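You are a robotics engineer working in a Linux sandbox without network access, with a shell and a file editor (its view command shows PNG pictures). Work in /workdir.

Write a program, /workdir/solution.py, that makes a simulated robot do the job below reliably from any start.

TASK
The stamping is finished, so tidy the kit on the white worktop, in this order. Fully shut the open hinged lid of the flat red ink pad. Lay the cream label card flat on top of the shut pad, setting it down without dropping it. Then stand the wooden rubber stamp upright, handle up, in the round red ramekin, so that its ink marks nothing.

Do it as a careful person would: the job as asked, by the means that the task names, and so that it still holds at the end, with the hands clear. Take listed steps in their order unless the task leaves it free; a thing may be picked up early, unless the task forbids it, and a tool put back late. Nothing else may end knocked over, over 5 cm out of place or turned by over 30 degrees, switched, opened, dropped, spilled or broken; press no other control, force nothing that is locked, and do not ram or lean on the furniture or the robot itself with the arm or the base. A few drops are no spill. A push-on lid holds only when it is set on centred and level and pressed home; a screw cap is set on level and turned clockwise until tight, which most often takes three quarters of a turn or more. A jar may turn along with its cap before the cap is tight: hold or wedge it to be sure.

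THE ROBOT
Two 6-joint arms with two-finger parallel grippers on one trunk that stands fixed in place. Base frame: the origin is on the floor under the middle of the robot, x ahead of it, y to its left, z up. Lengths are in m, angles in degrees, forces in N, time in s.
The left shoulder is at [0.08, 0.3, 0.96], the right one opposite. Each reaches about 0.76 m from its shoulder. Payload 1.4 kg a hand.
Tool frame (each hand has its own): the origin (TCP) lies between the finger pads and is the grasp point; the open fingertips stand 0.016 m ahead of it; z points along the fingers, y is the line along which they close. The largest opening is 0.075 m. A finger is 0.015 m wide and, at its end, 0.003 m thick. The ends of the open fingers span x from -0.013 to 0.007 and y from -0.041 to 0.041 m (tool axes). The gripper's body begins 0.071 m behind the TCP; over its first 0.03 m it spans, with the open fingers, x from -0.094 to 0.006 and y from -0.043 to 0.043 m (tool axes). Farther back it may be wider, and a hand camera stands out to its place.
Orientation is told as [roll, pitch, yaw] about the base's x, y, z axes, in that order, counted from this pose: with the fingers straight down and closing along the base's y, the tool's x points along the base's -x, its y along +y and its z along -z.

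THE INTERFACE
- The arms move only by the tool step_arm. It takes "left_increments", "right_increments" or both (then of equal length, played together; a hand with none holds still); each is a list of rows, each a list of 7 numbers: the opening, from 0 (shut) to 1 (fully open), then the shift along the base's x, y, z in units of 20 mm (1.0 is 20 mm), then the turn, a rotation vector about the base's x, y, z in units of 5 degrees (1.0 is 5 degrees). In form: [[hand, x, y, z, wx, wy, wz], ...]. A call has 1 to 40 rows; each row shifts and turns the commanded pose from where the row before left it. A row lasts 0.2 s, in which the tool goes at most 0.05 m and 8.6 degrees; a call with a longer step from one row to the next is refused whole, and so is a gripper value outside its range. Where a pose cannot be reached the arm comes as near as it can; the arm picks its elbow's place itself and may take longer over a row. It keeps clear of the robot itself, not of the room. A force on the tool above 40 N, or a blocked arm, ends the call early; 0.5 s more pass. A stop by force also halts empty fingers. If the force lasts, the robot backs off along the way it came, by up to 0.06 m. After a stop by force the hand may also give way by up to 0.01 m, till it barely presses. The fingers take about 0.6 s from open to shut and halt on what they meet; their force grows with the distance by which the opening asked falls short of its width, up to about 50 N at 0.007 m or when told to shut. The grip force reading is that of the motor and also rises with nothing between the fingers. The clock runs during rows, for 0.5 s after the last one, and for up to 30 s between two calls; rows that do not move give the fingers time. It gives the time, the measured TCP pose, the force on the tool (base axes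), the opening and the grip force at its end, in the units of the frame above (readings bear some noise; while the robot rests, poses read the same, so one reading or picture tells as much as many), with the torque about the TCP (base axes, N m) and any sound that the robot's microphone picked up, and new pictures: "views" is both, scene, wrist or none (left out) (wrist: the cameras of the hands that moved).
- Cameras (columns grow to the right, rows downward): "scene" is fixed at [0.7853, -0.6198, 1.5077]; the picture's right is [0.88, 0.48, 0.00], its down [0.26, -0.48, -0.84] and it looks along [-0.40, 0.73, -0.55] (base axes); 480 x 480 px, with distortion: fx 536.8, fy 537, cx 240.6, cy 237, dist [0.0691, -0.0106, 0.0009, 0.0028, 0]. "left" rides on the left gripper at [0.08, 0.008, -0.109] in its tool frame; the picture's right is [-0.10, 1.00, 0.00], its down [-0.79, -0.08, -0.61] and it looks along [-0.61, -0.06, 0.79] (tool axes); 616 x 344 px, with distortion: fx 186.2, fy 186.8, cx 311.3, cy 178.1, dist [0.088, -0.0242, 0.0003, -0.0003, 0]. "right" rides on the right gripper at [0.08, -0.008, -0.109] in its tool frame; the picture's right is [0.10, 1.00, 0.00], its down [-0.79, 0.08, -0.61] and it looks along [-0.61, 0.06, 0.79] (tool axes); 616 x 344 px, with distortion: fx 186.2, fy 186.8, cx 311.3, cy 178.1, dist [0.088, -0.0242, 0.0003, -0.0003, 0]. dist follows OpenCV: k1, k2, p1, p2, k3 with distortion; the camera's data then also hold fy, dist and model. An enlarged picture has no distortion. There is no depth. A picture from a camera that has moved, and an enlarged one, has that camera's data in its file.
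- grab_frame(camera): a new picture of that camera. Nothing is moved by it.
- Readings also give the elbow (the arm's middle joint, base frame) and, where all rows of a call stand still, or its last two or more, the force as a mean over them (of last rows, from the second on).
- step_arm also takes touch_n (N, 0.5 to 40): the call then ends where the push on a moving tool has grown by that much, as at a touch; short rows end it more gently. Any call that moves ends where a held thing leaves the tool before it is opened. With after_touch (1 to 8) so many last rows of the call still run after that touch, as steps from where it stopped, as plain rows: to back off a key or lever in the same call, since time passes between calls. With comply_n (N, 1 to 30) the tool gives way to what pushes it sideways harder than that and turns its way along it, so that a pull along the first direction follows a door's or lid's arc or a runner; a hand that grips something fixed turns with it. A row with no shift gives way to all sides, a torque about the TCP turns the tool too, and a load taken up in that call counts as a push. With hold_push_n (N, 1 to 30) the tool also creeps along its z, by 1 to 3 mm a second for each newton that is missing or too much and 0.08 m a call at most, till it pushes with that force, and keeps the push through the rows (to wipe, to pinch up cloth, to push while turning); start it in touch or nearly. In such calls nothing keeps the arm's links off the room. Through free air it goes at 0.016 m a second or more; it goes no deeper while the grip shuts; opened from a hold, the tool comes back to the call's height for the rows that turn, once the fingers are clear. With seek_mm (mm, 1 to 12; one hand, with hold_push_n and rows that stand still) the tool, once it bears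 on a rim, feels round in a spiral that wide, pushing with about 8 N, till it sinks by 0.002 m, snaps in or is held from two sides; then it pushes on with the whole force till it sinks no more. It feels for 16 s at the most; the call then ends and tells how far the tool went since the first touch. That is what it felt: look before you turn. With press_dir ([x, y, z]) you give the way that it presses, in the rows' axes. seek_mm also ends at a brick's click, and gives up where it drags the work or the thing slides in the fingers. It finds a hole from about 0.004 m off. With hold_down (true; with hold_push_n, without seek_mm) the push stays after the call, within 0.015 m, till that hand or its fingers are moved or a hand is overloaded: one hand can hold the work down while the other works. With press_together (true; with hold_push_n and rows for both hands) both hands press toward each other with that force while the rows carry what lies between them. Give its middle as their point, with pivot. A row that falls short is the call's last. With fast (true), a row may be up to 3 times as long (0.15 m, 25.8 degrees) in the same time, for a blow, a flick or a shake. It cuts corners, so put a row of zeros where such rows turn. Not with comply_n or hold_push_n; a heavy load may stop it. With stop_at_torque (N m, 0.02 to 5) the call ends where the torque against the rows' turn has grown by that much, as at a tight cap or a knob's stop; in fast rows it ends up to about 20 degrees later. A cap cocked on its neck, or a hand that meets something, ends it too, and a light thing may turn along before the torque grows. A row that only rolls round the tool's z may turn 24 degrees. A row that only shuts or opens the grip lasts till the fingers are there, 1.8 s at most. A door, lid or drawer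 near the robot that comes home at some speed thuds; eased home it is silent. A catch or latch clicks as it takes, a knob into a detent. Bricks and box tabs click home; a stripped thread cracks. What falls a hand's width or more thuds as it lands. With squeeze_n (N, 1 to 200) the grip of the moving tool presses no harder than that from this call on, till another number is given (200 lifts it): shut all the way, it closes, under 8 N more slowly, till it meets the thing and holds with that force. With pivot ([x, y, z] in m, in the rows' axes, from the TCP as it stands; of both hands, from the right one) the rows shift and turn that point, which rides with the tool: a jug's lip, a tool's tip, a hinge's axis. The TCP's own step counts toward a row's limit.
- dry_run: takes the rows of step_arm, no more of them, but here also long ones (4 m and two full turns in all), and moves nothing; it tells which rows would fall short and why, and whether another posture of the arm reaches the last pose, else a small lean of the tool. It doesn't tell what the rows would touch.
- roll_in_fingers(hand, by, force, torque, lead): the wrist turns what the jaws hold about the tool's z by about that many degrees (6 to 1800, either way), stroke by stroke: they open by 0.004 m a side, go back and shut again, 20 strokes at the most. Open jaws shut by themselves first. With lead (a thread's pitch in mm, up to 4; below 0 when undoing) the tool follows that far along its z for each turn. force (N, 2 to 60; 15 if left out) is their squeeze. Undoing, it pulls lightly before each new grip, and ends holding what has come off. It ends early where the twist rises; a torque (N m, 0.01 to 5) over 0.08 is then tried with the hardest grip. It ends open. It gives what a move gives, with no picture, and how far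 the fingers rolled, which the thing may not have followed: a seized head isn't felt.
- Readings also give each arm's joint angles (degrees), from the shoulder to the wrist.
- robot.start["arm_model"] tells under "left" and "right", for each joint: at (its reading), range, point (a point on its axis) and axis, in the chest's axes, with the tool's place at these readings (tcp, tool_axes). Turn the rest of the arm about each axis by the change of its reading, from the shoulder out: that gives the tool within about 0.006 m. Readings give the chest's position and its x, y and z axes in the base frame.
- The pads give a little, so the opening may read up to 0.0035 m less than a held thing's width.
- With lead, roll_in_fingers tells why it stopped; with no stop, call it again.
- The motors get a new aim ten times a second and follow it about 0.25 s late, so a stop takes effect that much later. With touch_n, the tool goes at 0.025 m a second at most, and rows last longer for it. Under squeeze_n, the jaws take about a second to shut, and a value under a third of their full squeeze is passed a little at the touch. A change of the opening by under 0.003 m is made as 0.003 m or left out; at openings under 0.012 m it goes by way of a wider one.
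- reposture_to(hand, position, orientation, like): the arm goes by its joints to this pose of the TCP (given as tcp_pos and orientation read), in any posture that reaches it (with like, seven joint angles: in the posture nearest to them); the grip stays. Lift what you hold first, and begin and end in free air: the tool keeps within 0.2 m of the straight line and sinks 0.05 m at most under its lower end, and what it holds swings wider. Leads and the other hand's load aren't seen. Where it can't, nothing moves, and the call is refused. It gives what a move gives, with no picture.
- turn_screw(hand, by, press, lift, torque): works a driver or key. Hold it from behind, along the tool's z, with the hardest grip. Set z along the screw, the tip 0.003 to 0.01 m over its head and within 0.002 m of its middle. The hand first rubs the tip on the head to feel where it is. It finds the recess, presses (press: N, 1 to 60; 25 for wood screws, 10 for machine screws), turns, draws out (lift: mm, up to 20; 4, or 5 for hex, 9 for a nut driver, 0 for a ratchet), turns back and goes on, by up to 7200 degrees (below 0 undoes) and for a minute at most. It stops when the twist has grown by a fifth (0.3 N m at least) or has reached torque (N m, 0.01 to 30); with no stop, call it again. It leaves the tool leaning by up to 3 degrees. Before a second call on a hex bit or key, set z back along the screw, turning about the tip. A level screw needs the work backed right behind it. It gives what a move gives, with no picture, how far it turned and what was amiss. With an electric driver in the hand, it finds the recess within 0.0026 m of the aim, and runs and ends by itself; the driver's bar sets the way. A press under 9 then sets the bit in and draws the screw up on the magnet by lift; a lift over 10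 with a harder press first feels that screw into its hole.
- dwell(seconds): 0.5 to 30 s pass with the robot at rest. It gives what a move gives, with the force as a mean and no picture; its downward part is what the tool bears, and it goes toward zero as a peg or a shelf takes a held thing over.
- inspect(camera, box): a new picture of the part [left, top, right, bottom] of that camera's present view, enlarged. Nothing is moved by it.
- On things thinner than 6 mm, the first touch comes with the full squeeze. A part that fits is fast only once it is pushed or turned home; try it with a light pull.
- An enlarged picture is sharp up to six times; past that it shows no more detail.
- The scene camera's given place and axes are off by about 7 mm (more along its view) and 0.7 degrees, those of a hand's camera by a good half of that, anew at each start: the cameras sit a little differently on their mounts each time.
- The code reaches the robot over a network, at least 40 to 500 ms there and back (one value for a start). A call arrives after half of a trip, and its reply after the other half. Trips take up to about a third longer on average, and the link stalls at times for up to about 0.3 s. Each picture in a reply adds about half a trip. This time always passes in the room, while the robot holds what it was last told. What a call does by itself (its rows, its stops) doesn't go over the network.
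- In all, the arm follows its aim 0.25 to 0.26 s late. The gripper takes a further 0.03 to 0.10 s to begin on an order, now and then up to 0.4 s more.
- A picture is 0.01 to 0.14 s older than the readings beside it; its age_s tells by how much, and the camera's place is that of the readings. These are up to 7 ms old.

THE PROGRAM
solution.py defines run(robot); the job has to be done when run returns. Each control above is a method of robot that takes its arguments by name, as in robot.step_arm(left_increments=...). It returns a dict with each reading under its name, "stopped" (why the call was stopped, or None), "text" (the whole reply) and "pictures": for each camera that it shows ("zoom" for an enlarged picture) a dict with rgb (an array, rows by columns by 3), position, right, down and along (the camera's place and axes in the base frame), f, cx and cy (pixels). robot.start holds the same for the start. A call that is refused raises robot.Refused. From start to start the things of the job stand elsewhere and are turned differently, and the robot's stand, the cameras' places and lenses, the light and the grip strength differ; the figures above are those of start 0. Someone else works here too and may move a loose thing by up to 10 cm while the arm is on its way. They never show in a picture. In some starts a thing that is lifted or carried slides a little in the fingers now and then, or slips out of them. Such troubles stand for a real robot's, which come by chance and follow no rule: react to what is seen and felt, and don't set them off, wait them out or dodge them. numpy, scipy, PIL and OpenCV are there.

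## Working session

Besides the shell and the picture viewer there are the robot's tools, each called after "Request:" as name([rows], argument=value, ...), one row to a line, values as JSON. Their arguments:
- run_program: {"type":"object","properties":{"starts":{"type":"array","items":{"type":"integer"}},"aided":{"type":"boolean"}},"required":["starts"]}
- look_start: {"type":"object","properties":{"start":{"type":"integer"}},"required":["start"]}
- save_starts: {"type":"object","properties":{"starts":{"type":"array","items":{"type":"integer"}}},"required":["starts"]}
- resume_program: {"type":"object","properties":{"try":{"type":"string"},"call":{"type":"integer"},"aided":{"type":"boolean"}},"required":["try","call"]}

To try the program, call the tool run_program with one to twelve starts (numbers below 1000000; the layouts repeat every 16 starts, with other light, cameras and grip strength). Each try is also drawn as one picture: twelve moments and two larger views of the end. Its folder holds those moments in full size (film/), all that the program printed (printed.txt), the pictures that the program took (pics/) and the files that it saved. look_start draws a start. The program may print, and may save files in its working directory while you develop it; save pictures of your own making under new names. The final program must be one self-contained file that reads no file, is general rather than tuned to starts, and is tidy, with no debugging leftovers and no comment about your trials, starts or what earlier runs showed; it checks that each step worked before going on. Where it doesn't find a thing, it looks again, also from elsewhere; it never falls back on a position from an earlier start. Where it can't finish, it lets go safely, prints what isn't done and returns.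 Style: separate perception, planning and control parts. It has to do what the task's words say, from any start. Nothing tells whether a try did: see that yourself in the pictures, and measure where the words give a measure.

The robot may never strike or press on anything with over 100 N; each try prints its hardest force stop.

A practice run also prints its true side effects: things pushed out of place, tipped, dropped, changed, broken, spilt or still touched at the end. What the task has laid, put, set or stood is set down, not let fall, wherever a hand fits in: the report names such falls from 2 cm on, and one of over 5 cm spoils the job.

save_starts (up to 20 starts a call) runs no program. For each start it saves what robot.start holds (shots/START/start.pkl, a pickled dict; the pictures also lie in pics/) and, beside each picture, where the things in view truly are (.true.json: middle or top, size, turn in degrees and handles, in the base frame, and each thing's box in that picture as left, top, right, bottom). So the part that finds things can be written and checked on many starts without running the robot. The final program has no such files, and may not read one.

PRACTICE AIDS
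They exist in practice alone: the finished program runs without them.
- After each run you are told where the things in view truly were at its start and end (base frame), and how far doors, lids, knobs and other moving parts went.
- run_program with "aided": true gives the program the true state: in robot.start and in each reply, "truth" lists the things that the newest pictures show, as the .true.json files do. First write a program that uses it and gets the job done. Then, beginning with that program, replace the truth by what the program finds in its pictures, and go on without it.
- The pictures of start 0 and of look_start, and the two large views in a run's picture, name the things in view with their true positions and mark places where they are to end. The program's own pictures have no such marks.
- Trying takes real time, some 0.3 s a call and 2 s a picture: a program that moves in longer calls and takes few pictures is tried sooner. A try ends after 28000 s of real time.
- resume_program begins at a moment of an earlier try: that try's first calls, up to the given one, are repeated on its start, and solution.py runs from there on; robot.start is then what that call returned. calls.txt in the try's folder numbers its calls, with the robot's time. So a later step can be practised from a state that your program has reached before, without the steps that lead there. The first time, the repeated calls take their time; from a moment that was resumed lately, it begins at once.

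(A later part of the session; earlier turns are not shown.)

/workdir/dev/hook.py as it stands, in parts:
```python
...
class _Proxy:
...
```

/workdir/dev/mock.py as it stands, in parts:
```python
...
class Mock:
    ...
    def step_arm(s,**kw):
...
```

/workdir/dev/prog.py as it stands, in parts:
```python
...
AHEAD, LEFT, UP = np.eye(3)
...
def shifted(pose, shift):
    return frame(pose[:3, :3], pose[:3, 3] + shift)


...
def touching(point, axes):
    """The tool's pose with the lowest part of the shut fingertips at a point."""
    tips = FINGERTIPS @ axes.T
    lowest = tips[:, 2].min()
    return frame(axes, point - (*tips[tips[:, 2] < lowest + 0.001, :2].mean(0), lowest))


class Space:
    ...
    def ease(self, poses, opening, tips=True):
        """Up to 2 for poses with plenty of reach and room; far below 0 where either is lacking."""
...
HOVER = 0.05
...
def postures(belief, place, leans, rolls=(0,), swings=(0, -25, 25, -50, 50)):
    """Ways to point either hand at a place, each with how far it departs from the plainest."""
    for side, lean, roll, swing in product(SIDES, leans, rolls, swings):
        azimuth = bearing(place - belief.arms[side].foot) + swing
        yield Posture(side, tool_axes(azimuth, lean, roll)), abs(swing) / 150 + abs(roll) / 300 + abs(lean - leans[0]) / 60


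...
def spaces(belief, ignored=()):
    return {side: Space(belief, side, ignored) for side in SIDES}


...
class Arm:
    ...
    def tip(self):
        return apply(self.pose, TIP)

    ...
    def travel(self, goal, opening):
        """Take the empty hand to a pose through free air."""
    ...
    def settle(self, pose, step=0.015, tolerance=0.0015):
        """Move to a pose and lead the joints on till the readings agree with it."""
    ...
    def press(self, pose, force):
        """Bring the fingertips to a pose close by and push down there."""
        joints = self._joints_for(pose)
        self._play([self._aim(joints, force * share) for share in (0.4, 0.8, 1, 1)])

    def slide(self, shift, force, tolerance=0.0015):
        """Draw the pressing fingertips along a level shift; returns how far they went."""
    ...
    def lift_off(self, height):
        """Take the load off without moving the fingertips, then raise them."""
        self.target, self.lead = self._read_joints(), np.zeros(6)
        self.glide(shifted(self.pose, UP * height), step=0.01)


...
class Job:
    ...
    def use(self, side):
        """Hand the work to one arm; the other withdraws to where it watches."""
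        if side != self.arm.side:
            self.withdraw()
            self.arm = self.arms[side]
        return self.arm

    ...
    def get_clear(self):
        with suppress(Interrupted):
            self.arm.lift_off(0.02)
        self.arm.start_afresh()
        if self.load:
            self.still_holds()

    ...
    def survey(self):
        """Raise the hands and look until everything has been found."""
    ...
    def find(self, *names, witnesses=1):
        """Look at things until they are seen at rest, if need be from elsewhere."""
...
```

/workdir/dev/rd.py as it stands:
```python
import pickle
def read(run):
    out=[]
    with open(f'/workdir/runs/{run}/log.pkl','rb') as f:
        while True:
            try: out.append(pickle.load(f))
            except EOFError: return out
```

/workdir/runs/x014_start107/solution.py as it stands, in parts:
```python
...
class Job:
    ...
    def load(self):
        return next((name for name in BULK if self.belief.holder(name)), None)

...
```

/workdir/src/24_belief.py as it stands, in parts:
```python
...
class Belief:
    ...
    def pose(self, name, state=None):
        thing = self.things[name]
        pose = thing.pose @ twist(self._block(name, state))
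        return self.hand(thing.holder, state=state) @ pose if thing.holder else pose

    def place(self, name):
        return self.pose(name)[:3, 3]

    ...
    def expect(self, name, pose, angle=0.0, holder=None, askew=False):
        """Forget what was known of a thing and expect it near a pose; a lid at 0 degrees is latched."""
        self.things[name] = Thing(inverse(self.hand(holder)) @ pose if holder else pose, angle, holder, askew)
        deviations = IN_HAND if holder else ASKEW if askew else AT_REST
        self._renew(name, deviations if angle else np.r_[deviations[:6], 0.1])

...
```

```bash
cd /workdir; grep -n "def way(self" -A 24 src/30_planning.py; cat dev/hook.py; cat dev/build.sh; cat dev/sub.py; wc -l dev/mock.py; ls runs | tail -5
```

```text
130:    def way(self, goal, opening):
131-        """Joint waypoints that take the empty hand to a pose, lifting it as far as the way needs."""
132-        start, end = self.arm.joints(self.belief.readings[self.side]), self.joints(goal)
133-
134-        def room(waypoints):
135-            steps = [a + (b - a) * share for a, b in zip([start, *waypoints], waypoints)
136-                     for share in np.linspace(0, 1, int(abs(b - a).max() / 4) + 2)[1:]]
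137-            return min(self.room(self.belief.hand(self.side, self.arm.pose(q)), q, opening) for q in steps)
138-
139-        wanted, best = min(1.5, 0.9 * room([start]), 0.9 * self.room(goal, end, opening)), (-np.inf, None)
140-        for lift in (0, 6, 12, 20, 30):
141-            raised = np.array([0, -lift, 0, 0, 0, 0])
142-            waypoints = [start + raised, end + raised, end] if lift else [end]
143-            best = max(best, (room(waypoints), waypoints), key=lambda way: way[0])
144-            if best[0] >= wanted:
145-                break
146-        return best[1]
147-
148-    def way_with(self, load, grip, start, goal):
149-        """The lowest poses above start and goal between which a held thing can be carried, or None."""
150-        bulk, (opening, clearance) = apply(grip, BULK[load]), CARRYING[load]
151-        for height in np.arange(0.031, 0.125, 0.0125):
152-            ends = [shifted(pose, UP * (height - apply(pose, bulk)[:, 2].min())) for pose in (start, goal)]
153-            way = [between(*ends, share) for share in np.linspace(0, 1, 11)]
154-            if (self.distance(np.vstack([apply(pose, bulk) for pose in way])).min() > clearance


# ---- dev hook (never part of the final program)
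import pickle, sys, time, traceback
_LOG=[]; _T={}; _N={'pad':'ink pad','ramekin':'ramekin','stamp':'rubber stamp','card':'label card'}
def _log(*a):
    with open('log.txt','a') as f: print(*a,file=f)
def _keep(*e):
    with open('log.pkl','ab') as f: pickle.dump(e,f)
class _Proxy:
    def __init__(s,r): s._r=r; s.start=r.start; s.Refused=r.Refused; s.n=0; s.t=0; _keep('start',{},r.start)
    def __getattr__(s,k):
        def call(**kw):
            rep=getattr(s._r,k)(**kw); s.n+=1; s.t=rep.get('time_s',s.t); _keep(k,kw,rep)
            for t in rep.get('truth',[]): _T[t['name']]=t
            if rep.get('heard') or rep.get('stopped'): _log('      !!',s.n,rep.get('heard'),rep.get('stopped'))
            return rep
        return call
def _truth():
    o=''
    for n,m in _N.items():
        if m in _T: t=_T[m]; o+=f" {n[:2]}({t['centre'][0]*1000:.0f},{t['centre'][1]*1000:.0f},{(t['foot_top_z'][0] if n!='card' else t['centre'][2]-.0005)*1000-910:.0f},y{t['yaw']:.0f},t{t['tilt']:.0f})"
    if 'ink pad lid' in _T: o+=f" lid{_T['ink pad lid']['now']}"
    return o
def _est(b):
    o=''
    for n in THINGS:
        if n in b.things:
            p=b.pose(n); o+=f" {n[:2]}({p[0,3]*1000:.0f},{p[1,3]*1000:.0f},{p[2,3]*1000:.0f},y{yaw_of(p):.0f},t{tilt_of(p):.0f})"
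    if 'pad' in b.things: o+=f" lid{b.angle('pad'):.1f}"
    if 'edge' in b.things: o+=f" e{b.place('edge')[0]*1000:.0f}"
    return o
def _wrap(cls,name,post):
    f=getattr(cls,name)
    def g(self,*a,**k):
        r=f(self,*a,**k); post(self,r,a,k); return r
    setattr(cls,name,g)
_u=View._undistorted
def _und(self,p):
    r=_u(self,p); self.rgb=r[0].clip(0,255).astype(np.uint8); return r
View._undistorted=_und
_study=Eyes.study
def _studied(self,view,sought=()):
    b=self.belief; _keep('before',{'camera':view.camera,'sought':tuple(sought),'fingers':set(self.fingers_seen)},dict(state=b.state,cov=b.covariance,slots=b.slots,things={n:vars(t) for n,t in b.things.items()},readings=b.readings))
    seen=_study(self,view,sought); im=view.rgb[...,::-1].copy(); cam=b.camera(view.camera,view.given)
    for n in (*THINGS,'edge'):
        if n in b.things:
            l=SHAPES[n].outline(view,inverse(cam)@b.pose(n),b.angle(n))
            for u in l.pixels[view.shows(l.pixels)]: cv2.circle(im,(int(u[0]*16),int(u[1]*16)),10,(0,200,0) if n in seen else (255,0,0),-1,cv2.LINE_AA,4)
    cv2.imwrite(f'v{_P.n:03d}.jpg',im)
    _log(f"  v{_P.n:03d} {view.camera[:2]} saw {''.join(n[0] if n in seen else '-' for n in (*THINGS,'edge'))} want {''.join(n[0] for n in sought)} moved {''.join(n[0] for n in self.moved)} E{_est(b)}")
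    return seen
Eyes.study=_studied
def _moved(name):
    def post(self,r,a,k):
        e=untwist(inverse(self.aimed)@self.pose); e=self.pose[:3,:3]@e[3:]
        _log(f"  {_P.n:4d} {_P.t:5.0f}s {self.side[0]} {name} tip{(self.tip*1000).round().astype(int).tolist()} err{e.round(1).tolist()} w{self.width*1000:.1f} T{_truth()}")
    return post
for _m in ('travel','glide','brush','settle','grip','press','slide'): _wrap(Arm,_m,_moved(_m))
def _announce(name):
    f=getattr(Job,name)
    def g(self,*a,**k):
        _log('==',name,_P.n); _P.marks.append(f'{name.split(chr(95))[0]}{_P.n}'); return f(self,*a,**k)
    setattr(Job,name,g)
for _m in [m for m in vars(Job) if m.split('_')[0] in('tip','press','drag','pinch','put','nudge','grasp','review','let','turn','get')]: _announce(_m)
_sb=Job.stand_back
def _sbk(self):
    if sys.exc_info()[0]: _log(traceback.format_exc()[-700:])
    _sb(self)
Job.stand_back=_sbk
_run=run
def run(robot):
    global _P
    _P=_Proxy(robot); _P.marks=[]; t=time.time()
    try: _run(_P)
    except Exception: _log(traceback.format_exc()); print(traceback.format_exc()[-600:])
    print(' '.join(_P.marks),f'calls {_P.n} sim {_P.t:.0f}s real {time.time()-t:.0f}s')
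#!/bin/bash
# build.sh [extra files...]  -> solution.py
cd /workdir; cat src/*.py "$@" > solution.py; cat src/*.py > dev/prog.py; python3 -c "import ast;ast.parse(open('/workdir/solution.py').read())"
def sub(f,a,b,cnt=1):
    f='/workdir/src/'+f if '/' not in f else f
    s=open(f).read(); assert s.count(a)>=1,(f,a); open(f,'w').write(s.replace(a,b,cnt))
70 dev/mock.py
014_start109
014_start110
014_start112
014_start3
014_start9
```

```bash
cd /workdir; cat dev/mock.py; cat dev/lg.sh; cat dev/ev.py
```

```text
"""Crude offline stand-in: perfect arms, flat-shaded pictures, scripted physics. Smoke tests only."""
import sys,os,pickle,importlib.util,time; sys.path.insert(0,'/workdir/dev')
import numpy as np, cv2
from layouts import layout
spec=importlib.util.spec_from_file_location('solution','/workdir/solution.py'); S=importlib.util.module_from_spec(spec); sys.modules['solution']=S; spec.loader.exec_module(S)
globals().update({k:v for k,v in vars(S).items() if not k.startswith('_')})
NAMES={'pad':'ink pad','ramekin':'ramekin','stamp':'rubber stamp','card':'label card'}
COL={'pad':(150,45,45),'ramekin':(160,35,35),'stamp':(165,120,75),'card':(215,205,175)}
class Mock:
    class Refused(Exception): pass
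    def __init__(s,n,events=None):
        s.start=pickle.load(open(f'/workdir/shots/{n}/start.pkl','rb')); T=layout(n); b=Belief(s.start); s.mounts=b.mounts; s.hand=dict(b.readings)
        s.P={k:standing((*T[m]['centre'][:2],.91),T[m]['yaw']) for k,m in NAMES.items()}; s.lid=92.2; s.edge=T['top drawer']['handles'][0][0]
        s.w={k:.075 for k in SIDES}; s.held=None; s.t=0; s.events=events or (lambda s:None); s.stop=None
    def step_arm(s,**kw):
        side='left' if 'left_increments' in kw else 'right'; heard=None; s.stop=None; rows=kw[side+'_increments']; assert 1<=len(rows)<=40
        for r in rows:
            assert 0<=r[0]<=1 and np.linalg.norm(r[1:4])*.02<=.05 and np.linalg.norm(r[4:])*5<=8.6,r
            old=s.hand[side]; h=s.hand[side]=frame(rotation(np.array(r[4:])*5)@old[:3,:3],old[:3,3]+np.array(r[1:4])*.02); s.t+=.2
            tip=apply(h,TIP); w=r[0]*.075; loc=apply(inverse(s.P['pad']),tip)
            if w<.002 and not s.held:
                if s.lid>20 and abs(loc[0])<.06 and -.03<loc[1]<.01 and loc[2]<.07: s.lid=3.6
                if 0<s.lid<20 and (abs(loc[:2])<PAD_HALF+.01).all() and loc[2]<.018: s.lid=0; heard='click'
                c=s.P['card'][:3,3]
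                if tip[2]<c[2]+.002 and c[2]<.915 and np.linalg.norm(tip[:2]-c[:2])<.05 and apply(old,TIP)[2]<c[2]-.003 and abs(h[2,3]-old[2,3])<.002: s.P['card']=shifted(s.P['card'],(h-old)[:3,3]*(1,1,0))
                if s.w[side]>=.002 and abs(h[2,1])>.8 and np.linalg.norm(tip-c)<.05:
                    f=level(h[:3,:3]); R=rotation(np.cross(UP,f)*20)@s.P['card'][:3,:3]; s.held=('card',side,inverse(h)@frame(R,tip+h[:3,2]*((c-tip)@f+.006)),.0008)
            if w<.03 and not s.held and np.linalg.norm(h[:3,3]-apply(s.P['stamp'],UP*KNOB_HEIGHT))<.012: s.held=('stamp',side,inverse(h)@s.P['stamp'],.0297)
            if s.held and s.held[1]==side:
                n,_,g,ww=s.held; s.P[n]=h@g
                if w>ww+.003: s.drop()
                else: w=ww
            s.w[side]=w; s.events(s)
            if s.stop: break
        s.t+=.5; out={'stopped':s.stop,'time_s':s.t,'heard':heard,'truth':s.truth()}
        for k in SIDES:
            out[k+'_tcp_pos']=s.hand[k][:3,3]; out[k+'_orientation']=Rotation.from_matrix(s.hand[k][:3,:3]@FINGERS_DOWN).as_euler('xyz',degrees=True); out[k+'_grip_width']=s.w[k]
        return out
    def drop(s):
        n=s.held[0]; p=s.P[n]; p=frame(righting(p)@p[:3,:3],p[:3,3]); s.w[s.held[1]]=0; s.held=None; z=.91
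        if n=='card' and (abs(apply(inverse(s.P['pad']),p[:3,3])[:2])<PAD_HALF).all(): z+=PAD_HEIGHT
        if n=='stamp' and np.linalg.norm((p-s.P['ramekin'])[:2,3])<.02: z+=RAMEKIN_FLOOR
        s.P[n]=standing((*p[:2,3],z),yaw_of(p))
    def truth(s):
        return [dict(name=m,centre=s.P[k][:3,3],foot_top_z=[s.P[k][2,3]],yaw=yaw_of(s.P[k]),tilt=tilt_of(s.P[k])) for k,m in NAMES.items()]+[dict(name='ink pad lid',now=s.lid)]
    def picture(s,cam,box_=None):
        p=s.start['pictures'][cam]; C=camera_pose(p) if cam=='scene' else s.hand[cam]@s.mounts[cam]; H,W=p['rgb'].shape[:2]; f,cx,cy=p['f'],p['cx'],p['cy']
        if box_: k=W/(box_[2]-box_[0]); f,cx,cy=f*k,(cx-box_[0])*k,(cy-box_[1])*k
        im=np.full((H*2,W*2,3),90,np.uint8); Ci=inverse(C)
        def fill(pts,col):
            q=apply(Ci,pts)
            if q[:,2].min()>.01: cv2.fillConvexPoly(im,cv2.convexHull((((q[:,:2]/q[:,2:]*f+(cx,cy))*2+.5)*16).clip(-2e5,2e5).astype(np.int32)),col,cv2.LINE_8,4)
        for x in np.arange(s.edge,s.edge+.5,.05):
            for y in np.arange(-.5,.7,.1): fill(box((x,y,.91),(x+.05,y+.1,.91)),(205,205,205))
        for n in sorted(s.P,key=lambda n:(s.P[n][2,3]>.915 if n!='card' or s.P[n][2,3]>.915 else -1,-np.linalg.norm(s.P[n][:3,3]-C[:3,3]))):
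            sh=SHAPES[n]
            for k,x in enumerate(sh.solids+([apply(lid_frame(s.lid),sh.lid)] if n=='pad' else [])):
                if not(n=='stamp' and k==0 and .915<s.P[n][2,3]<.94): fill(apply(s.P[n],x),COL[n])
            if n=='ramekin': fill(apply(s.P[n],sh.hole),(170,170,170))
        for k in SIDES:
            for sense,x in zip((1,-1),SHAPES['fingers'].solids): fill(apply(s.hand[k],x+(0,sense*(s.w[k]-.075)/2,0)),(45,45,45))
        return dict(rgb=cv2.resize(im,(W,H),interpolation=cv2.INTER_AREA),position=C[:3,3],right=C[:3,0],down=C[:3,1],along=C[:3,2],f=f,cx=cx,cy=cy)
    def grab_frame(s,camera): return {'pictures':{camera:s.picture(camera)}}
    def inspect(s,camera,box): return {'pictures':{'zoom':s.picture(camera,box)}}
def go(n,events=None):
    os.makedirs('/tmp/mock',exist_ok=True); os.chdir('/tmp/mock'); os.system('rm -f /tmp/mock/*')
    m=Mock(n,events); S.run(m)
    print('   card',(apply(inverse(m.P['pad']),m.P['card'][:3,3])*1000).round(),'stamp',((m.P['stamp']-m.P['ramekin'])[:3,3]*1000).round(),'lid',m.lid)
if __name__=='__main__':
    for n in map(int,sys.argv[1:]): go(n)
#!/bin/bash
# lg.sh run [drop-pattern things] : compact log
sed -E "s/ (${2:-ra|st})\([^)]*\)//g; s/ +/ /g; s/, /,/g" /workdir/runs/$1/log.txt | awk '{ if ($4=="settle" && $1==last) next; last=$1; print }'
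# replay all logged views of runs through the current perception; job-level expect() events are taken from the log
from rp import *
import multiprocessing as mp, glob, os
def replay(run,verbose=False,save=None):
    L=read(run); n=0; T={}; out=[]; stats=[]; miss=0; want=0; t0=time.time()
    for i,(k,kw,rep) in enumerate(L):
        if k=='start': eyes=Eyes(Fake(rep)); b=eyes.belief; T={t['name']:t for t in rep.get('truth',[])}; continue
        if k!='before':
            n+=1
            for t in rep.get('truth',[]): T[t['name']]=t
            if k=='step_arm':
                for s in SIDES: b.moved_to(s,read_pose(rep,s))
            if k=='grab_frame': pic=rep['pictures'][kw['camera']]; eyes.cameras[kw['camera']]=pic
            if k=='inspect':
                pic=rep['pictures']['zoom']
                if i+1>=len(L) or L[i+1][0]!='before':
                    eyes._enlarged=lambda *a,v=View(kw['camera'],pic):v; eyes.measure_fingers(kw['camera'])
            continue
        old=Belief(L[0][2]); old.state,old.covariance,old.slots,old.readings=rep['state'],rep['cov'],rep['slots'],rep['readings']; old.things={m:Thing(**t) for m,t in rep['things'].items()}
        for m in THINGS:
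            if m in old.things:
                s=old.slots[m]; th=old.things[m]
                if not old.state[s].any():
                    if th.holder and b.holder(m)==th.holder: b.unsettle(m)
                    elif th.holder: b.expect(m,b.hand(th.holder)@th.pose,th.angle,th.holder)
                    else: b.expect(m,th.pose,th.angle,None,th.askew)
        v=View(kw['camera'],pic); eyes.moved.clear(); seen=eyes.study(v,kw['sought'])
        if save and n in save: cv2.imwrite(f'/workdir/pics/e_{run}_{n}.png',draw(eyes,v,seen=seen))
        line=f"v{n:03d} {v.camera[:2]} saw {''.join(m[0] if m in seen else '-' for m in (*THINGS,'edge'))} want {''.join(m[0] for m in kw['sought'])} mv {''.join(m[0] for m in eyes.moved)}"; bad=False
        if len(kw['sought'])<5: want+=len(kw['sought']); miss+=len(set(kw['sought'])-seen)
        for m in THINGS:
            if m in b.things and NAMES[m] in T:
                t=T[NAMES[m]]; e=(b.place(m)[:2]-t['centre'][:2])*1000
                line+=f" {m[:2]}({e[0]:.0f},{e[1]:.0f})"
                if m in seen and n>12:
                    stats.append(np.hypot(*e)); bad|=np.hypot(*e)>6
        if 'pad' in b.things: line+=f" lid{b.angle('pad'):.0f}"
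        if verbose or bad or eyes.moved or n==13: out.append('   '+line)
    return f"{run}: mean err {np.mean(stats):.1f} p90 {np.percentile(stats,90):.1f} missed {miss}/{want} {time.time()-t0:.0f}s\n"+'\n'.join(out)
if __name__=='__main__':
    a=[x for x in sys.argv[1:] if x[0]!='-']; runs=sorted(os.path.basename(d) for p in a for d in glob.glob(f'/workdir/runs/{p}*'))
    save=[int(x[2:]) for x in sys.argv if x.startswith('-s')]
    cv2.setNumThreads(1)
    with mp.Pool(2) as P:
        for r in P.starmap(replay,[(r,'-v' in sys.argv,save) for r in runs]): print(r.split('\n')[0] if '-q' in sys.argv else r)
```

```bash
cd /workdir; dev/lg.sh 014_start9 'ra|st|ca' | sed -n 14,48p | cut -c1-170; ls runs/014_start9 | grep -v '^v'; cat runs/014_start9/printed.txt | tail -5
```

```text
 v015 ri saw prsc- want moved E pa(530,126,0,y172,t0) lid93.1 e380
 16 26s l travel tip[496,51,125] err[-2.5,2.7,-1.4] w0.0 T pa(526,125,0,y174,t0) lid92.2
 v017 le saw p--c- want p moved E pa(529,127,0,y172,t0) lid93.0 e380
 18 29s l glide tip[521,50,83] err[1.6,-1.3,-2.6] w0.0 T pa(526,125,0,y174,t0) lid92.2
 v019 le saw p--c- want p moved E pa(529,127,0,y173,t0) lid93.0 e379
 20 34s l brush tip[529,137,45] err[-1.7,-0.1,-2.6] w0.0 T pa(450,66,0,y178,t0) lid3.6
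 21 36s l glide tip[531,136,81] err[0.4,-1.3,3.2] w0.0 T pa(450,66,0,y178,t0) lid3.6
 v022 le saw ---c- want p moved E pa(529,127,0,y173,t0) lid4.0 e379
 v023 sc saw prsc- want p moved E pa(453,68,0,y177,t0) lid3.0 e380
== press_lid 23
 v024 sc saw prsce want moved E pa(453,69,0,y177,t0) lid2.8 e380
 v025 ri saw prsc- want moved E pa(453,69,0,y177,t0) lid2.8 e380
 26 42s l travel tip[454,88,72] err[-3.9,0.6,-3.4] w0.0 T pa(450,66,0,y178,t0) lid3.6
 v027 le saw p-sc- want p moved E pa(452,69,0,y177,t0) lid3.0 e379
 28 44s l glide tip[458,87,33] err[1.6,0.2,2.5] w0.0 T pa(450,66,0,y178,t0) lid3.6
 32 49s l settle tip[455,88,30] err[-1.1,1.5,-0.9] w0.0 T pa(450,66,0,y178,t0) lid3.6
 v033 le saw p-sc- want p moved E pa(452,69,0,y177,t0) lid3.3 e379
 34 51s l press tip[457,86,24] err[0.3,0.2,-0.8] w0.0 T pa(452,64,0,y178,t0) lid2.1
 !! 35 click None
 35 52s l press tip[456,86,21] err[-0.7,0.0,-3.1] w0.0 T pa(452,64,0,y178,t0) lid0.6
 36 55s l glide tip[457,85,74] err[1.7,-1.3,2.4] w0.0 T pa(452,64,0,y178,t0) lid0.0
 v037 le saw p-sc- want p moved E pa(453,67,0,y178,t0) lid0.1 e379
== drag_card 37
 v038 sc saw p--ce want moved E pa(453,68,0,y178,t0) lid-0.0 e379
 v039 ri saw prsc- want moved E pa(453,68,0,y177,t0) lid-0.0 e379
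 40 60s l travel tip[320,310,260] err[-1.7,1.2,1.2] w75.0 T pa(452,63,0,y178,t0) lid0.0
 41 63s r travel tip[555,-20,58] err[0.9,0.2,2.4] w0.0 T pa(452,63,0,y178,t0) lid0.0
 v042 ri saw prsc- want c moved E pa(453,67,0,y177,t0) lid-0.0 e379
 43 66s r glide tip[553,-22,7] err[-0.4,-1.0,-3.7] w0.0 T pa(452,63,0,y178,t0) lid0.0
 44 67s r settle tip[554,-21,11] err[0.2,-0.0,0.6] w0.0 T pa(452,63,0,y178,t0) lid-0.0
 45 68s r press tip[552,-21,5] err[-1.9,-0.5,-0.4] w0.0 T pa(452,63,0,y178,t0) lid0.0
 v046 ri saw prsc- want c moved E pa(453,67,-0,y177,t0) lid-0.0 e379
 48 75s r slide tip[400,-95,5] err[1.6,0.2,-1.5] w0.0 T pa(452,62,0,y178,t0) lid0.0
 49 77s r glide tip[402,-93,55] err[2.6,1.8,-0.0] w0.0 T pa(452,62,0,y178,t0) lid0.0
 v050 ri saw prsc- want c moved E pa(453,67,-0,y177,t0) lid-0.0 e378
calls.txt
film
film.png
log.pkl
log.txt
pics
printed.txt
solution.py
Done: the pad is shut, the card lies on it and the stamp stands in the ramekin.
tip13 press23 drag37 drag50 pinch64 put72 grasp88 put97 review120 calls 126 sim 188s real 345s
```

```bash
cd /workdir; for r in 013_start2 013_start9 013_start1; do echo $r; dev/lg.sh $r 'ra|st|ca' | sed -n '/== tip_lid/,/== press_lid/p' | cut -c1-150 | head -24; done
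```

```text
013_start2
== tip_lid 26
 v027 sc saw prsce want moved E pa(422,149,0,y109,t0) lid92.0 e330
 v028 le saw prsc- want moved E pa(422,149,-0,y108,t0) lid92.1 e331
 29 52s r travel tip[309,-195,259] err[-0.9,-0.4,-0.4] w74.9 T pa(418,147,0,y108,t0) lid92.2
 30 54s l travel tip[331,135,131] err[-0.3,1.7,2.9] w0.0 T pa(418,147,0,y108,t0) lid92.2
 v031 le saw pr-c- want p moved E pa(421,150,0,y108,t0) lid92.1 e329
 32 56s l glide tip[351,127,87] err[1.7,1.4,0.2] w0.0 T pa(418,147,0,y108,t0) lid92.2
 33 61s l brush tip[431,151,48] err[0.4,-2.0,0.0] w0.0 T pa(505,153,0,y103,t0) lid95.6
 34 62s l glide tip[429,152,74] err[-1.4,-1.1,-3.6] w0.0 T pa(505,153,0,y103,t0) lid95.6
 v035 le saw pr-c- want p moved p E pa(508,155,0,y102,t0) lid97.5 e329
 v037 le saw pr--- want p moved E pa(508,156,0,y102,t0) lid97.9 e329
== tip_lid 37
 v038 sc saw prsce want moved E pa(508,155,0,y102,t0) lid97.1 e329
 v039 ri saw prsc- want moved E pa(508,155,0,y102,t0) lid96.8 e329
 40 68s l travel tip[407,143,125] err[-0.7,-1.2,0.1] w0.0 T pa(505,153,0,y103,t0) lid95.6
 v041 le saw pr-c- want p moved E pa(507,155,0,y102,t0) lid96.6 e329
 42 70s l glide tip[428,137,83] err[0.2,-0.7,-0.9] w0.0 T pa(505,153,0,y103,t0) lid95.6
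 43 75s l brush tip[517,157,49] err[-0.1,0.2,1.3] w0.0 T pa(505,153,0,y103,t0) lid3.6
 44 76s l glide tip[516,158,75] err[-1.1,0.6,-2.6] w0.0 T pa(505,153,0,y103,t0) lid3.6
 v045 le saw pr-c- want p moved E pa(506,155,0,y103,t0) lid3.4 e329
== press_lid 45
013_start9
== tip_lid 13
 v014 sc saw prsce want moved E pa(529,125,0,y172,t0) lid93.2 e379
 v015 ri saw prsc- want moved E pa(530,126,0,y172,t0) lid93.2 e380
 16 26s l travel tip[497,51,124] err[-1.5,2.8,-2.7] w0.0 T pa(526,125,0,y174,t0) lid92.2
 v017 le saw p--c- want p moved E pa(529,127,0,y173,t0) lid93.0 e380
 18 29s l glide tip[521,53,88] err[2.0,1.9,1.6] w0.0 T pa(526,125,0,y174,t0) lid92.2
 19 34s l brush tip[530,138,46] err[-0.9,0.8,-1.5] w0.0 T pa(583,155,0,y161,t0) lid76.4
 20 36s l glide tip[530,137,76] err[-0.6,0.5,-1.7] w0.0 T pa(583,155,0,y161,t0) lid76.4
 v021 le saw p--c- want p moved p E pa(587,157,-0,y160,t0) lid76.5 e379
 v023 le saw p--c- want p moved E pa(586,157,-0,y160,t0) lid76.5 e379
== tip_lid 23
 v024 sc saw prsce want moved E pa(586,157,0,y160,t0) lid76.9 e379
 v025 ri saw prsc- want moved E pa(586,159,0,y160,t0) lid83.8 e379
 26 44s l travel tip[545,103,135] err[-0.2,-1.9,1.5] w0.0 T pa(583,155,0,y161,t0) lid76.4
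 v027 le saw p--ce want p moved E pa(586,158,0,y161,t0) lid79.0 e379
 28 46s l glide tip[567,106,94] err[-0.2,1.3,0.3] w0.0 T pa(583,155,0,y161,t0) lid76.4
 29 50s l brush tip[589,167,47] err[-0.6,-1.1,-1.3] w0.0 T pa(583,154,0,y161,t0) lid3.6
 30 52s l glide tip[589,169,75] err[-0.8,0.8,-2.7] w0.0 T pa(583,154,0,y161,t0) lid3.6
 v031 le saw p--c- want p moved E pa(585,159,0,y161,t0) lid4.4 e379
== press_lid 31
013_start1
== tip_lid 20
 v021 sc saw prsc- want moved s E pa(607,64,-0,y90,t0) lid92.5 e383
 v022 le saw prsc- want moved s E pa(607,64,-0,y90,t0) lid92.6 e383
 23 42s r travel tip[311,-195,263] err[0.5,-0.8,3.3] w75.0 T pa(601,60,0,y90,t0) lid92.2
 24 45s l travel tip[511,73,125] err[-1.2,0.8,-2.7] w0.0 T pa(601,60,0,y90,t0) lid92.2
 v025 le saw p--c- want p moved E pa(607,64,-0,y90,t0) lid92.8 e383
 26 47s l glide tip[531,64,89] err[0.4,-0.1,2.4] w0.0 T pa(601,60,0,y90,t0) lid92.2
 27 52s l brush tip[618,64,54] err[0.6,-0.0,5.9] w0.0 T pa(601,60,0,y90,t0) lid3.6
 28 54s l glide tip[617,65,80] err[-0.5,0.6,1.5] w0.0 T pa(601,60,0,y90,t0) lid3.6
 v029 le saw p---- want p moved E pa(607,67,-0,y91,t0) lid3.2 e383
== press_lid 29
```

```bash
cd /workdir/dev; export OMP_NUM_THREADS=1 OPENBLAS_NUM_THREADS=1; python3 - <<'E'
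from rp import *
import json
L=read('014_start9'); n=0
for k,kw,rep in L:
    if k in('start','before'): continue
    n+=1
    if n in (20,21): 
        rows=np.array(kw['left_increments']); print(n,len(rows),rep['time_s'],rep.get('heard'),rep['left_contact_force']); print((np.cumsum(rows[:,1:4],0)*20).round().astype(int).tolist())
        json.dump(kw['left_increments'],open(f'/tmp/rows{n}.json','w'))
E
sed -n 17,24p /workdir/runs/014_start9/calls.txt | cut -c1-150
```

```text
20 22 34.2 None [3.6, -2.9, 1.1]
[[-1, 6, 4], [0, 11, 7], [1, 16, 4], [2, 21, 1], [2, 26, -2], [3, 31, -5], [4, 35, -4], [5, 39, -4], [5, 43, -3], [6, 48, -4], [6, 52, -4], [7, 56, -4], [7, 60, -6], [8, 65, -7], [8, 69, -9], [9, 72, -11], [9, 76, -13], [10, 80, -15], [10, 83, -18], [11, 86, -21], [11, 89, -24], [11, 89, -24]]
21 4 35.7 None [-1.0, 0.6, -3.5]
[[2, -2, 20], [2, -2, 30], [1, -3, 40], [1, -3, 40]]
17 26.6 s inspect
18 28.6 s step_arm
19 28.8 s inspect
20 34.2 s step_arm
21 35.7 s step_arm
22 35.8 s inspect
23 37.2 s inspect
24 39.3 s grab_frame
```

```bash
cd /workdir; python3 - <<'E'
import json
rows=json.load(open('/tmp/rows20.json')); up=json.load(open('/tmp/rows21.json'))
open('solution.py','w').write(f'''
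ROWS={rows}
UP={up}
def show(r):
    T={{t['name']:t for t in r.get('truth',[])}}
    p=T.get('ink pad'); print(round(r['time_s'],1),[round(1000*v) for v in r['left_tcp_pos']],p and [round(1000*v) for v in p['centre']],p and p['yaw'],T.get('ink pad lid',{{}}).get('now'),r.get('heard'))
def run(robot):
    for k in range(0,22,5): show(robot.step_arm(left_increments=ROWS[k:k+5]))
    show(robot.step_arm(left_increments=UP))
    show(robot.dwell(seconds=2))
''')
E
```

```text
(no output)
```

Request:
resume_program(try="014_start9", call=19, aided=true)

```text
start 9: the program ran to its end; ended at 41 s after 7 calls; force stops 0; side effects: none; picture: runs/015_start9/film.png
truly, at the start (base frame, m): ink pad lid middle [0.521, 0.083, 0.955], turned to 92.2 degrees (shut 0.0, open 180.0); label card middle [0.538, -0.025, 0.911], turned 38.0 degrees; ink pad middle [0.526, 0.125, 0.917], turned 174.0 degrees; rubber stamp middle [0.414, 0.187, 0.949], turned 179.0 degrees; ramekin middle [0.467, 0.304, 0.933], turned -135.0 degrees; dish cloth middle [0.536, -0.281, 0.911], its own corners [[0.381, -0.122, 0.911], [0.378, -0.425, 0.911], [0.682, -0.433, 0.911], [0.684, -0.131, 0.911]], 100% lying open; sponge middle [0.54, -0.495, 0.926]; top drawer middle [0.624, 0.017, 0.786], slid to 0.0 (shut 0.0, open 0.475)
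truly, at the end (base frame, m): ink pad lid middle [0.451, 0.066, 0.927], turned to 3.6 degrees (shut 0.0, open 180.0); label card middle [0.538, -0.025, 0.911], turned 38.0 degrees; ink pad middle [0.451, 0.066, 0.917], turned 175.0 degrees; rubber stamp middle [0.414, 0.187, 0.949], turned 179.0 degrees; ramekin middle [0.467, 0.304, 0.933], turned -135.0 degrees; kraft soap box middle [0.76, 0.13, 0.926], turned -90.0 degrees; top drawer middle [0.624, 0.017, 0.786], slid to 0.0 (shut 0.0, open 0.475); kraft soap box middle [0.76, 0.28, 0.926], turned -90.0 degrees; dish cloth middle [0.536, -0.281, 0.911], its own corners [[0.381, -0.122, 0.911], [0.378, -0.425, 0.911], [0.682, -0.433, 0.911], [0.684, -0.131, 0.911]], 100% lying open; soap box lid middle [0.89, 0.13, 0.918], turned -90.0 degrees; second drawer middle [0.624, 0.017, 0.641], slid to 0.0 (shut 0.0, open 0.475); soap box lid middle [0.89, 0.28, 0.918], turned -90.0 degrees; goat milk soap bar middle [0.711, 0.515, 0.929], turned -87.0 degrees
truly, parts that move: ink pad lid turns from 0 (shut) to 180 (open) degrees: 92.2 at the start, 3.6 to 92.2 on the way, 3.6 at the end; top drawer slides from 0 (shut) to 475 (open) mm: 0 at the start, 0 to 0 on the way, 0 at the end; second drawer slides from 0 (shut) to 475 (open) mm: 0 at the start, 0 to 0 on the way, 0 at the end; kettle switch turns from 0 (shut) to 14 (open) degrees: 0 at the start, 0 to 0 on the way, 0 at the end
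30.5 [511, 72, 986] [526, 125, 917] 174.0 92.2 None
32.2 [514, 95, 985] [526, 125, 917] 174.0 76.0 None
33.9 [515, 115, 980] [526, 125, 917] 174.0 39.7 None
35.6 [520, 134, 968] [469, 80, 917] 175.0 3.6 None
36.7 [520, 137, 966] [451, 66, 917] 175.0 3.6 None
38.2 [521, 135, 1001] [451, 66, 917] 175.0 3.6 None
40.9 [521, 134, 1001] [451, 66, 917] 175.0 3.6 None
```

```bash
cd /workdir; sed -i 's/for k in range(0,22,5): show(robot.step_arm(left_increments=ROWS\[k:k+5\]))/show(robot.step_arm(left_increments=ROWS))/' solution.py; tail -4 solution.py;  dev/lg.sh 014_start9 'ra|st|ca' | grep -o 'T pa([^)]*)' | uniq | tr '\n' ' '
```

```text
def run(robot):
    show(robot.step_arm(left_increments=ROWS))
    show(robot.step_arm(left_increments=UP))
    show(robot.dwell(seconds=2))
T pa(526,125,0,y174,t0) T pa(450,66,0,y178,t0) T pa(452,64,0,y178,t0) T pa(452,63,0,y178,t0) T pa(452,62,0,y178,t0) T pa(452,61,0,y178,t0) T pa(452,60,0,y178,t0) T pa(452,59,0,y178,t0) T pa(452,58,0,y178,t0) T pa(452,57,0,y178,t0) 
```

Request:
resume_program(try="014_start9", call=19, aided=true)

```text
start 9: the program ran to its end; ended at 38 s after 3 calls; force stops 0; side effects: ink pad was pushed out of place; picture: runs/016_start9/film.png
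truly, at the start (base frame, m): ink pad lid middle [0.521, 0.083, 0.955], turned to 92.2 degrees (shut 0.0, open 180.0); label card middle [0.538, -0.025, 0.911], turned 38.0 degrees; ink pad middle [0.526, 0.125, 0.917], turned 174.0 degrees; rubber stamp middle [0.414, 0.187, 0.949], turned 179.0 degrees; ramekin middle [0.467, 0.304, 0.933], turned -135.0 degrees; dish cloth middle [0.536, -0.281, 0.911], its own corners [[0.381, -0.122, 0.911], [0.378, -0.425, 0.911], [0.682, -0.433, 0.911], [0.684, -0.131, 0.911]], 100% lying open; sponge middle [0.54, -0.495, 0.926]; top drawer middle [0.624, 0.017, 0.786], slid to 0.0 (shut 0.0, open 0.475)
truly, at the end (base frame, m): ink pad lid middle [0.451, 0.066, 0.927], turned to 3.6 degrees (shut 0.0, open 180.0); label card middle [0.538, -0.025, 0.911], turned 38.0 degrees; ink pad middle [0.451, 0.066, 0.917], turned 180.0 degrees; rubber stamp middle [0.414, 0.187, 0.949], turned 179.0 degrees; ramekin middle [0.467, 0.304, 0.933], turned -135.0 degrees; kraft soap box middle [0.76, 0.13, 0.926], turned -90.0 degrees; top drawer middle [0.624, 0.017, 0.786], slid to 0.0 (shut 0.0, open 0.475); kraft soap box middle [0.76, 0.28, 0.926], turned -90.0 degrees; dish cloth middle [0.536, -0.281, 0.911], its own corners [[0.381, -0.122, 0.911], [0.378, -0.425, 0.911], [0.682, -0.433, 0.911], [0.684, -0.131, 0.911]], 100% lying open; soap box lid middle [0.89, 0.13, 0.918], turned -90.0 degrees; second drawer middle [0.624, 0.017, 0.641], slid to 0.0 (shut 0.0, open 0.475); soap box lid middle [0.89, 0.28, 0.918], turned -90.0 degrees; goat milk soap bar middle [0.711, 0.515, 0.929], turned -87.0 degrees
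truly, parts that move: ink pad lid turns from 0 (shut) to 180 (open) degrees: 92.2 at the start, 3.6 to 92.2 on the way, 3.6 at the end; top drawer slides from 0 (shut) to 475 (open) mm: 0 at the start, 0 to 0 on the way, 0 at the end; second drawer slides from 0 (shut) to 475 (open) mm: 0 at the start, 0 to 0 on the way, 0 at the end; kettle switch turns from 0 (shut) to 14 (open) degrees: 0 at the start, 0 to 0 on the way, 0 at the end
33.9 [519, 138, 964] [451, 66, 917] 180.0 3.6 None
35.4 [520, 136, 1000] [451, 66, 917] 180.0 3.6 None
38.1 [520, 136, 1000] [451, 66, 917] 180.0 3.6 None
```

```bash
cd /workdir/dev; export OMP_NUM_THREADS=1 OPENBLAS_NUM_THREADS=1; cat drags.py; python3 drags.py 013 014 2>&1 | cut -c1-170
```

```text
from rp import *
import glob,re,os
rows=[]
for d in sorted(sum([glob.glob(f'/workdir/runs/{p}*') for p in sys.argv[1:]],[])):
    run=os.path.basename(d); L=[e for e in read(run) if e[0] not in('before','start')]
    txt=open(d+'/log.txt').read()
    for blk in txt.split('== ')[1:]:
        if not blk.startswith('drag'): continue
        P=[(int(m[1]),m[2],m[3],np.array(eval(m[4])),np.array([float(m[5]),float(m[6])])) for m in re.finditer(r'(\d+) +\d+s ([lr]) (press|slide) tip(\[.*?\]).* ca\((-?\d+),(-?\d+)',blk)]
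        if len(P)<2: continue
        a,b=P[0],P[-1]; side='left' if a[1]=='l' else 'right'; R=read_pose(L[a[0]-1][2],side)[:3,:3]
        az=bearing(R[:,2]); lean=np.degrees(np.arccos(-R[2,2])); roll=yaw_of(frame(tool_axes(az,lean).T@R)); f=b[3][:2]-a[3][:2]; c=b[4]-a[4]; n=np.linalg.norm(f)
        rows.append((round(abs(roll)/30),lean,f"{run[2:].replace('_start','/'):7s} {a[1]} x{a[3][0]} az{az:.0f} lean{lean:.0f} roll{roll:.0f} dir{wrapped(bearing(f)-az-180):.0f} finger {n:.0f} slip {n-c@f/n:.0f} z{a[3][2]}>{b[3][2]}" if n>40 else None))
for r in sorted(rows,key=lambda r:r[:2]):
    if r[2]: print(r[2])
4/109   l x543 az-3 lean38 roll1 dir7 finger 187 slip 25 z5>6
4/103   l x449 az-33 lean38 roll-1 dir32 finger 43 slip 9 z5>7
4/110   l x515 az-34 lean38 roll1 dir34 finger 112 slip 12 z6>7
3/1     l x515 az-28 lean39 roll3 dir28 finger 110 slip 31 z5>6
3/2     l x470 az-42 lean40 roll-5 dir48 finger 122 slip 23 z5>6
3/10    l x450 az-31 lean40 roll1 dir30 finger 50 slip 7 z5>7
4/100   l x465 az-45 lean41 roll-3 dir45 finger 62 slip 9 z5>8
4/101   l x566 az-31 lean41 roll2 dir40 finger 170 slip 24 z4>7
3/8     l x471 az-30 lean41 roll-6 dir30 finger 124 slip 26 z4>5
3/9     r x551 az37 lean41 roll4 dir-38 finger 151 slip 27 z4>4
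4/9     r x552 az34 lean41 roll4 dir-8 finger 169 slip 30 z5>5
3/3     r x552 az33 lean42 roll1 dir-34 finger 156 slip 83 z2>4
4/3     r x554 az34 lean42 roll1 dir-34 finger 156 slip 27 z4>6
3/15    l x469 az-43 lean42 roll-1 dir43 finger 75 slip 15 z4>6
4/102   r x557 az31 lean42 roll-4 dir-32 finger 160 slip 24 z3>6
3/12    l x465 az-43 lean43 roll3 dir42 finger 65 slip 7 z5>5
4/107   r x655 az26 lean50 roll-61 dir-26 finger 256 slip 245 z2>5
```

```bash
cd /workdir/dev; cat > x_drag.py <<'E'

def run(robot):
    global _P
    _P=_Proxy(robot); _P.marks=[]; job=Job(_P); job.survey(); b=job.belief; sign=-1
    for lean,roll,force in [(40,0,3.5),(50,60,3.5),(50,-60,3.5),(50,30,3.5),(50,-30,3.5),(55,90,3.5),(55,-90,3.5),(50,60,6),(50,-60,6),(45,0,3.5),(30,0,3.5),(30,60,3.5),(40,0,6),(40,0,2)]:
        sp=spaces(b); spot=b.place('card')+UP*.001; best=(-np.inf,None)
        for p,c in postures(b,spot,(lean,),(roll,)):
            ps=[touching(spot+s,p.axes) for s in (0*UP,AHEAD*sign*.05,UP*HOVER)]
            e=sp[p.side].ease(ps,0,tips=False)-c
            if e>best[0]: best=(e,p)
        if best[1] is None: print(lean,roll,'no posture'); continue
        p=best[1]; arm=job.use(p.side)
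        try:
            arm.travel(touching(spot+UP*HOVER,p.axes),0); job.find('card'); spot=b.place('card')+UP*.001
            arm.settle(touching(spot+UP*.005,p.axes),tolerance=.0025); arm.press(touching(spot,p.axes),force)
            c0=np.array(_T['label card']['centre']); z=arm.tip[2]; gone=arm.slide(AHEAD*sign*.05,force); c1=np.array(_T['label card']['centre'])
            print(f"{p.side[0]} lean{lean} roll{roll} F{force} dir{sign} finger {gone[0]*1000:.0f} card {(c1-c0)[0]*1000:.0f} z{z*1000:.0f}")
            arm.lift_off(HOVER); b.expect('card',shifted(b.pose('card'),c1-c0)); job.find('card')
        except Exception as e: print(lean,roll,repr(e)[:80]); job.get_clear()
        sign=-1 if b.place('card')[0]>.53 else 1
E
./build.sh dev/hook.py dev/x_drag.py
```

```text
(no output)
```

Request:
run_program(starts=[101,102], aided=true)

```text
start 101: the program ran to its end; ended at 305 s after 159 calls; force stops 0; side effects: none; picture: runs/017_start101/film.png
truly, at the start (base frame, m): ink pad lid middle [0.552, 0.142, 0.955], turned to 92.2 degrees (shut 0.0, open 180.0); label card middle [0.553, 0.048, 0.911], turned 146.0 degrees; ink pad middle [0.526, 0.176, 0.917], turned -142.0 degrees; rubber stamp middle [0.63, 0.303, 0.949], turned 116.0 degrees; ramekin middle [0.48, 0.432, 0.933], turned -123.0 degrees; sponge middle [0.54, -0.395, 0.926]; dish cloth middle [0.536, -0.181, 0.911], its own corners [[0.381, -0.022, 0.911], [0.378, -0.325, 0.911], [0.682, -0.333, 0.911], [0.684, -0.031, 0.911]], 100% lying open; top drawer middle [0.624, 0.117, 0.786], slid to 0.0 (shut 0.0, open 0.475); second drawer middle [0.624, 0.117, 0.641], slid to 0.0 (shut 0.0, open 0.475)
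truly, at the end (base frame, m): ink pad lid middle [0.554, 0.152, 0.956], turned to 83.1 degrees (shut 0.0, open 180.0); label card middle [0.539, 0.064, 0.911], turned 144.0 degrees; ink pad middle [0.53, 0.18, 0.917], turned -140.0 degrees; rubber stamp middle [0.63, 0.303, 0.949], turned 116.0 degrees; ramekin middle [0.48, 0.432, 0.933], turned -123.0 degrees; dish cloth middle [0.536, -0.181, 0.911], its own corners [[0.381, -0.022, 0.911], [0.378, -0.325, 0.911], [0.682, -0.333, 0.911], [0.684, -0.031, 0.911]], 100% lying open; kraft soap box middle [0.76, 0.23, 0.926], turned -90.0 degrees; kettle switch middle [0.773, -0.143, 0.948], turned to 0.0 degrees (shut 0.0, open 14.0); kettle middle [0.797, -0.24, 1.024], turned -180.0 degrees; soap box lid middle [0.89, 0.23, 0.918], turned -90.0 degrees; kraft soap box middle [0.76, 0.38, 0.926], turned -90.0 degrees; kettle base middle [0.828, -0.24, 0.921], turned -180.0 degrees; kettle base cord middle [0.945, -0.06, 0.955]; sponge middle [0.54, -0.395, 0.926]; kettle lid middle [0.825, -0.241, 1.125], turned to -0.0 degrees (shut 0.0, open 82.0)
truly, parts that move: ink pad lid turns from 0 (shut) to 180 (open) degrees: 92.2 at the start, 83.1 to 92.2 on the way, 83.1 at the end; top drawer slides from 0 (shut) to 475 (open) mm: 0 at the start, 0 to 0 on the way, 0 at the end; second drawer slides from 0 (shut) to 475 (open) mm: 0 at the start, 0 to 0 on the way, 0 at the end; kettle switch turns from 0 (shut) to 14 (open) degrees: 0 at the start, 0 to 0 on the way, 0 at the end; kettle lid turns from 0 (shut) to 82 (open) degrees: -0 at the start, -0 to -0 on the way, -0 at the end; third drawer slides from 0 (shut) to 475 (open) mm: 0 at the start, 0 to 0 on the way, 0 at the end
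l lean40 roll0 F3.5 dir-1 finger -49 card -41 z6
r lean50 roll60 F3.5 dir-1 finger -51 card -10 z5
r lean50 roll-60 F3.5 dir-1 finger -49 card -6 z5
r lean50 roll30 F3.5 dir-1 finger -49 card 0 z4
r lean50 roll-30 F3.5 dir-1 finger -50 card 0 z5
r lean55 roll90 F3.5 dir-1 finger -50 card -44 z1
r lean55 roll-90 F3.5 dir1 finger 50 card 46 z3
r lean50 roll60 F6 dir-1 finger -51 card -46 z1
r lean50 roll-60 F6 dir1 finger 51 card 48 z3
r lean45 roll0 F3.5 dir-1 finger -50 card -43 z5
l lean30 roll0 F3.5 dir1 finger 49 card 41 z4
30 60 no posture
l lean40 roll0 F6 dir-1 finger -50 card -45 z4
r lean40 roll0 F2 dir1 finger 50 card 29 z5

start 102: the program ran to its end; ended at 311 s after 175 calls; force stops 0; side effects: none; picture: runs/017_start102/film.png
truly, at the start (base frame, m): ink pad lid middle [0.653, 0.092, 0.955], turned to 92.2 degrees (shut 0.0, open 180.0); label card middle [0.544, -0.044, 0.911], turned 97.0 degrees; ink pad middle [0.613, 0.106, 0.917], turned -109.0 degrees; rubber stamp middle [0.495, 0.283, 0.949], turned -109.0 degrees; ramekin middle [0.632, 0.28, 0.933], turned -79.0 degrees; dish cloth middle [0.536, -0.281, 0.911], its own corners [[0.381, -0.122, 0.911], [0.378, -0.425, 0.911], [0.682, -0.433, 0.911], [0.684, -0.131, 0.911]], 100% lying open; sponge middle [0.54, -0.495, 0.926]; top drawer middle [0.624, 0.017, 0.786], slid to 0.0 (shut 0.0, open 0.475)
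truly, at the end (base frame, m): ink pad lid middle [0.653, 0.092, 0.955], turned to 92.2 degrees (shut 0.0, open 180.0); label card middle [0.546, -0.04, 0.911], turned 94.0 degrees; ink pad middle [0.613, 0.106, 0.917], turned -109.0 degrees; rubber stamp middle [0.495, 0.283, 0.949], turned -109.0 degrees; ramekin middle [0.632, 0.28, 0.933], turned -79.0 degrees; top drawer middle [0.624, 0.017, 0.786], slid to 0.0 (shut 0.0, open 0.475); dish cloth middle [0.536, -0.281, 0.911], its own corners [[0.381, -0.122, 0.911], [0.378, -0.425, 0.911], [0.682, -0.433, 0.911], [0.684, -0.131, 0.911]], 100% lying open; kraft soap box middle [0.76, 0.13, 0.926], turned -90.0 degrees; kettle switch middle [0.773, -0.243, 0.948], turned to 0.0 degrees (shut 0.0, open 14.0); second drawer middle [0.624, 0.017, 0.641], slid to 0.0 (shut 0.0, open 0.475); kraft soap box middle [0.76, 0.28, 0.926], turned -90.0 degrees; kettle middle [0.797, -0.34, 1.024], turned -180.0 degrees; soap box lid middle [0.89, 0.13, 0.918], turned -90.0 degrees; kettle base middle [0.828, -0.34, 0.921], turned -180.0 degrees; kettle base cord middle [0.945, -0.16, 0.955]
truly, parts that move: ink pad lid turns from 0 (shut) to 180 (open) degrees: 92.2 at the start, 92.2 to 92.2 on the way, 92.2 at the end; top drawer slides from 0 (shut) to 475 (open) mm: 0 at the start, 0 to 0 on the way, 0 at the end; kettle switch turns from 0 (shut) to 14 (open) degrees: 0 at the start, 0 to 0 on the way, 0 at the end; second drawer slides from 0 (shut) to 475 (open) mm: 0 at the start, 0 to 0 on the way, 0 at the end; kettle lid turns from 0 (shut) to 82 (open) degrees: -0 at the start, -0 to -0 on the way, -0 at the end; third drawer slides from 0 (shut) to 475 (open) mm: 0 at the start, 0 to 0 on the way, 0 at the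 end
r lean40 roll0 F3.5 dir-1 finger -50 card -41 z4
l lean50 roll60 F3.5 dir1 finger 50 card 2 z3
l lean50 roll-60 F3.5 dir1 finger 52 card 2 z5
l lean50 roll30 F3.5 dir1 finger 49 card -1 z6
l lean50 roll-30 F3.5 dir1 finger 50 card -1 z6
r lean55 roll90 F3.5 dir1 finger 50 card 8 z1
l lean55 roll-90 F3.5 dir1 finger 50 card 7 z1
l lean50 roll60 F6 dir1 finger 49 card 0 z3
l lean50 roll-60 F6 dir1 finger 53 card -1 z3
r lean45 roll0 F3.5 dir1 finger 50 card 47 z2
30 0 no posture
r lean30 roll60 F3.5 dir-1 finger -51 card -40 z2
r lean40 roll0 F6 dir1 finger 51 card 48 z0
r lean40 roll0 F2 dir-1 finger -50 card -25 z3
```

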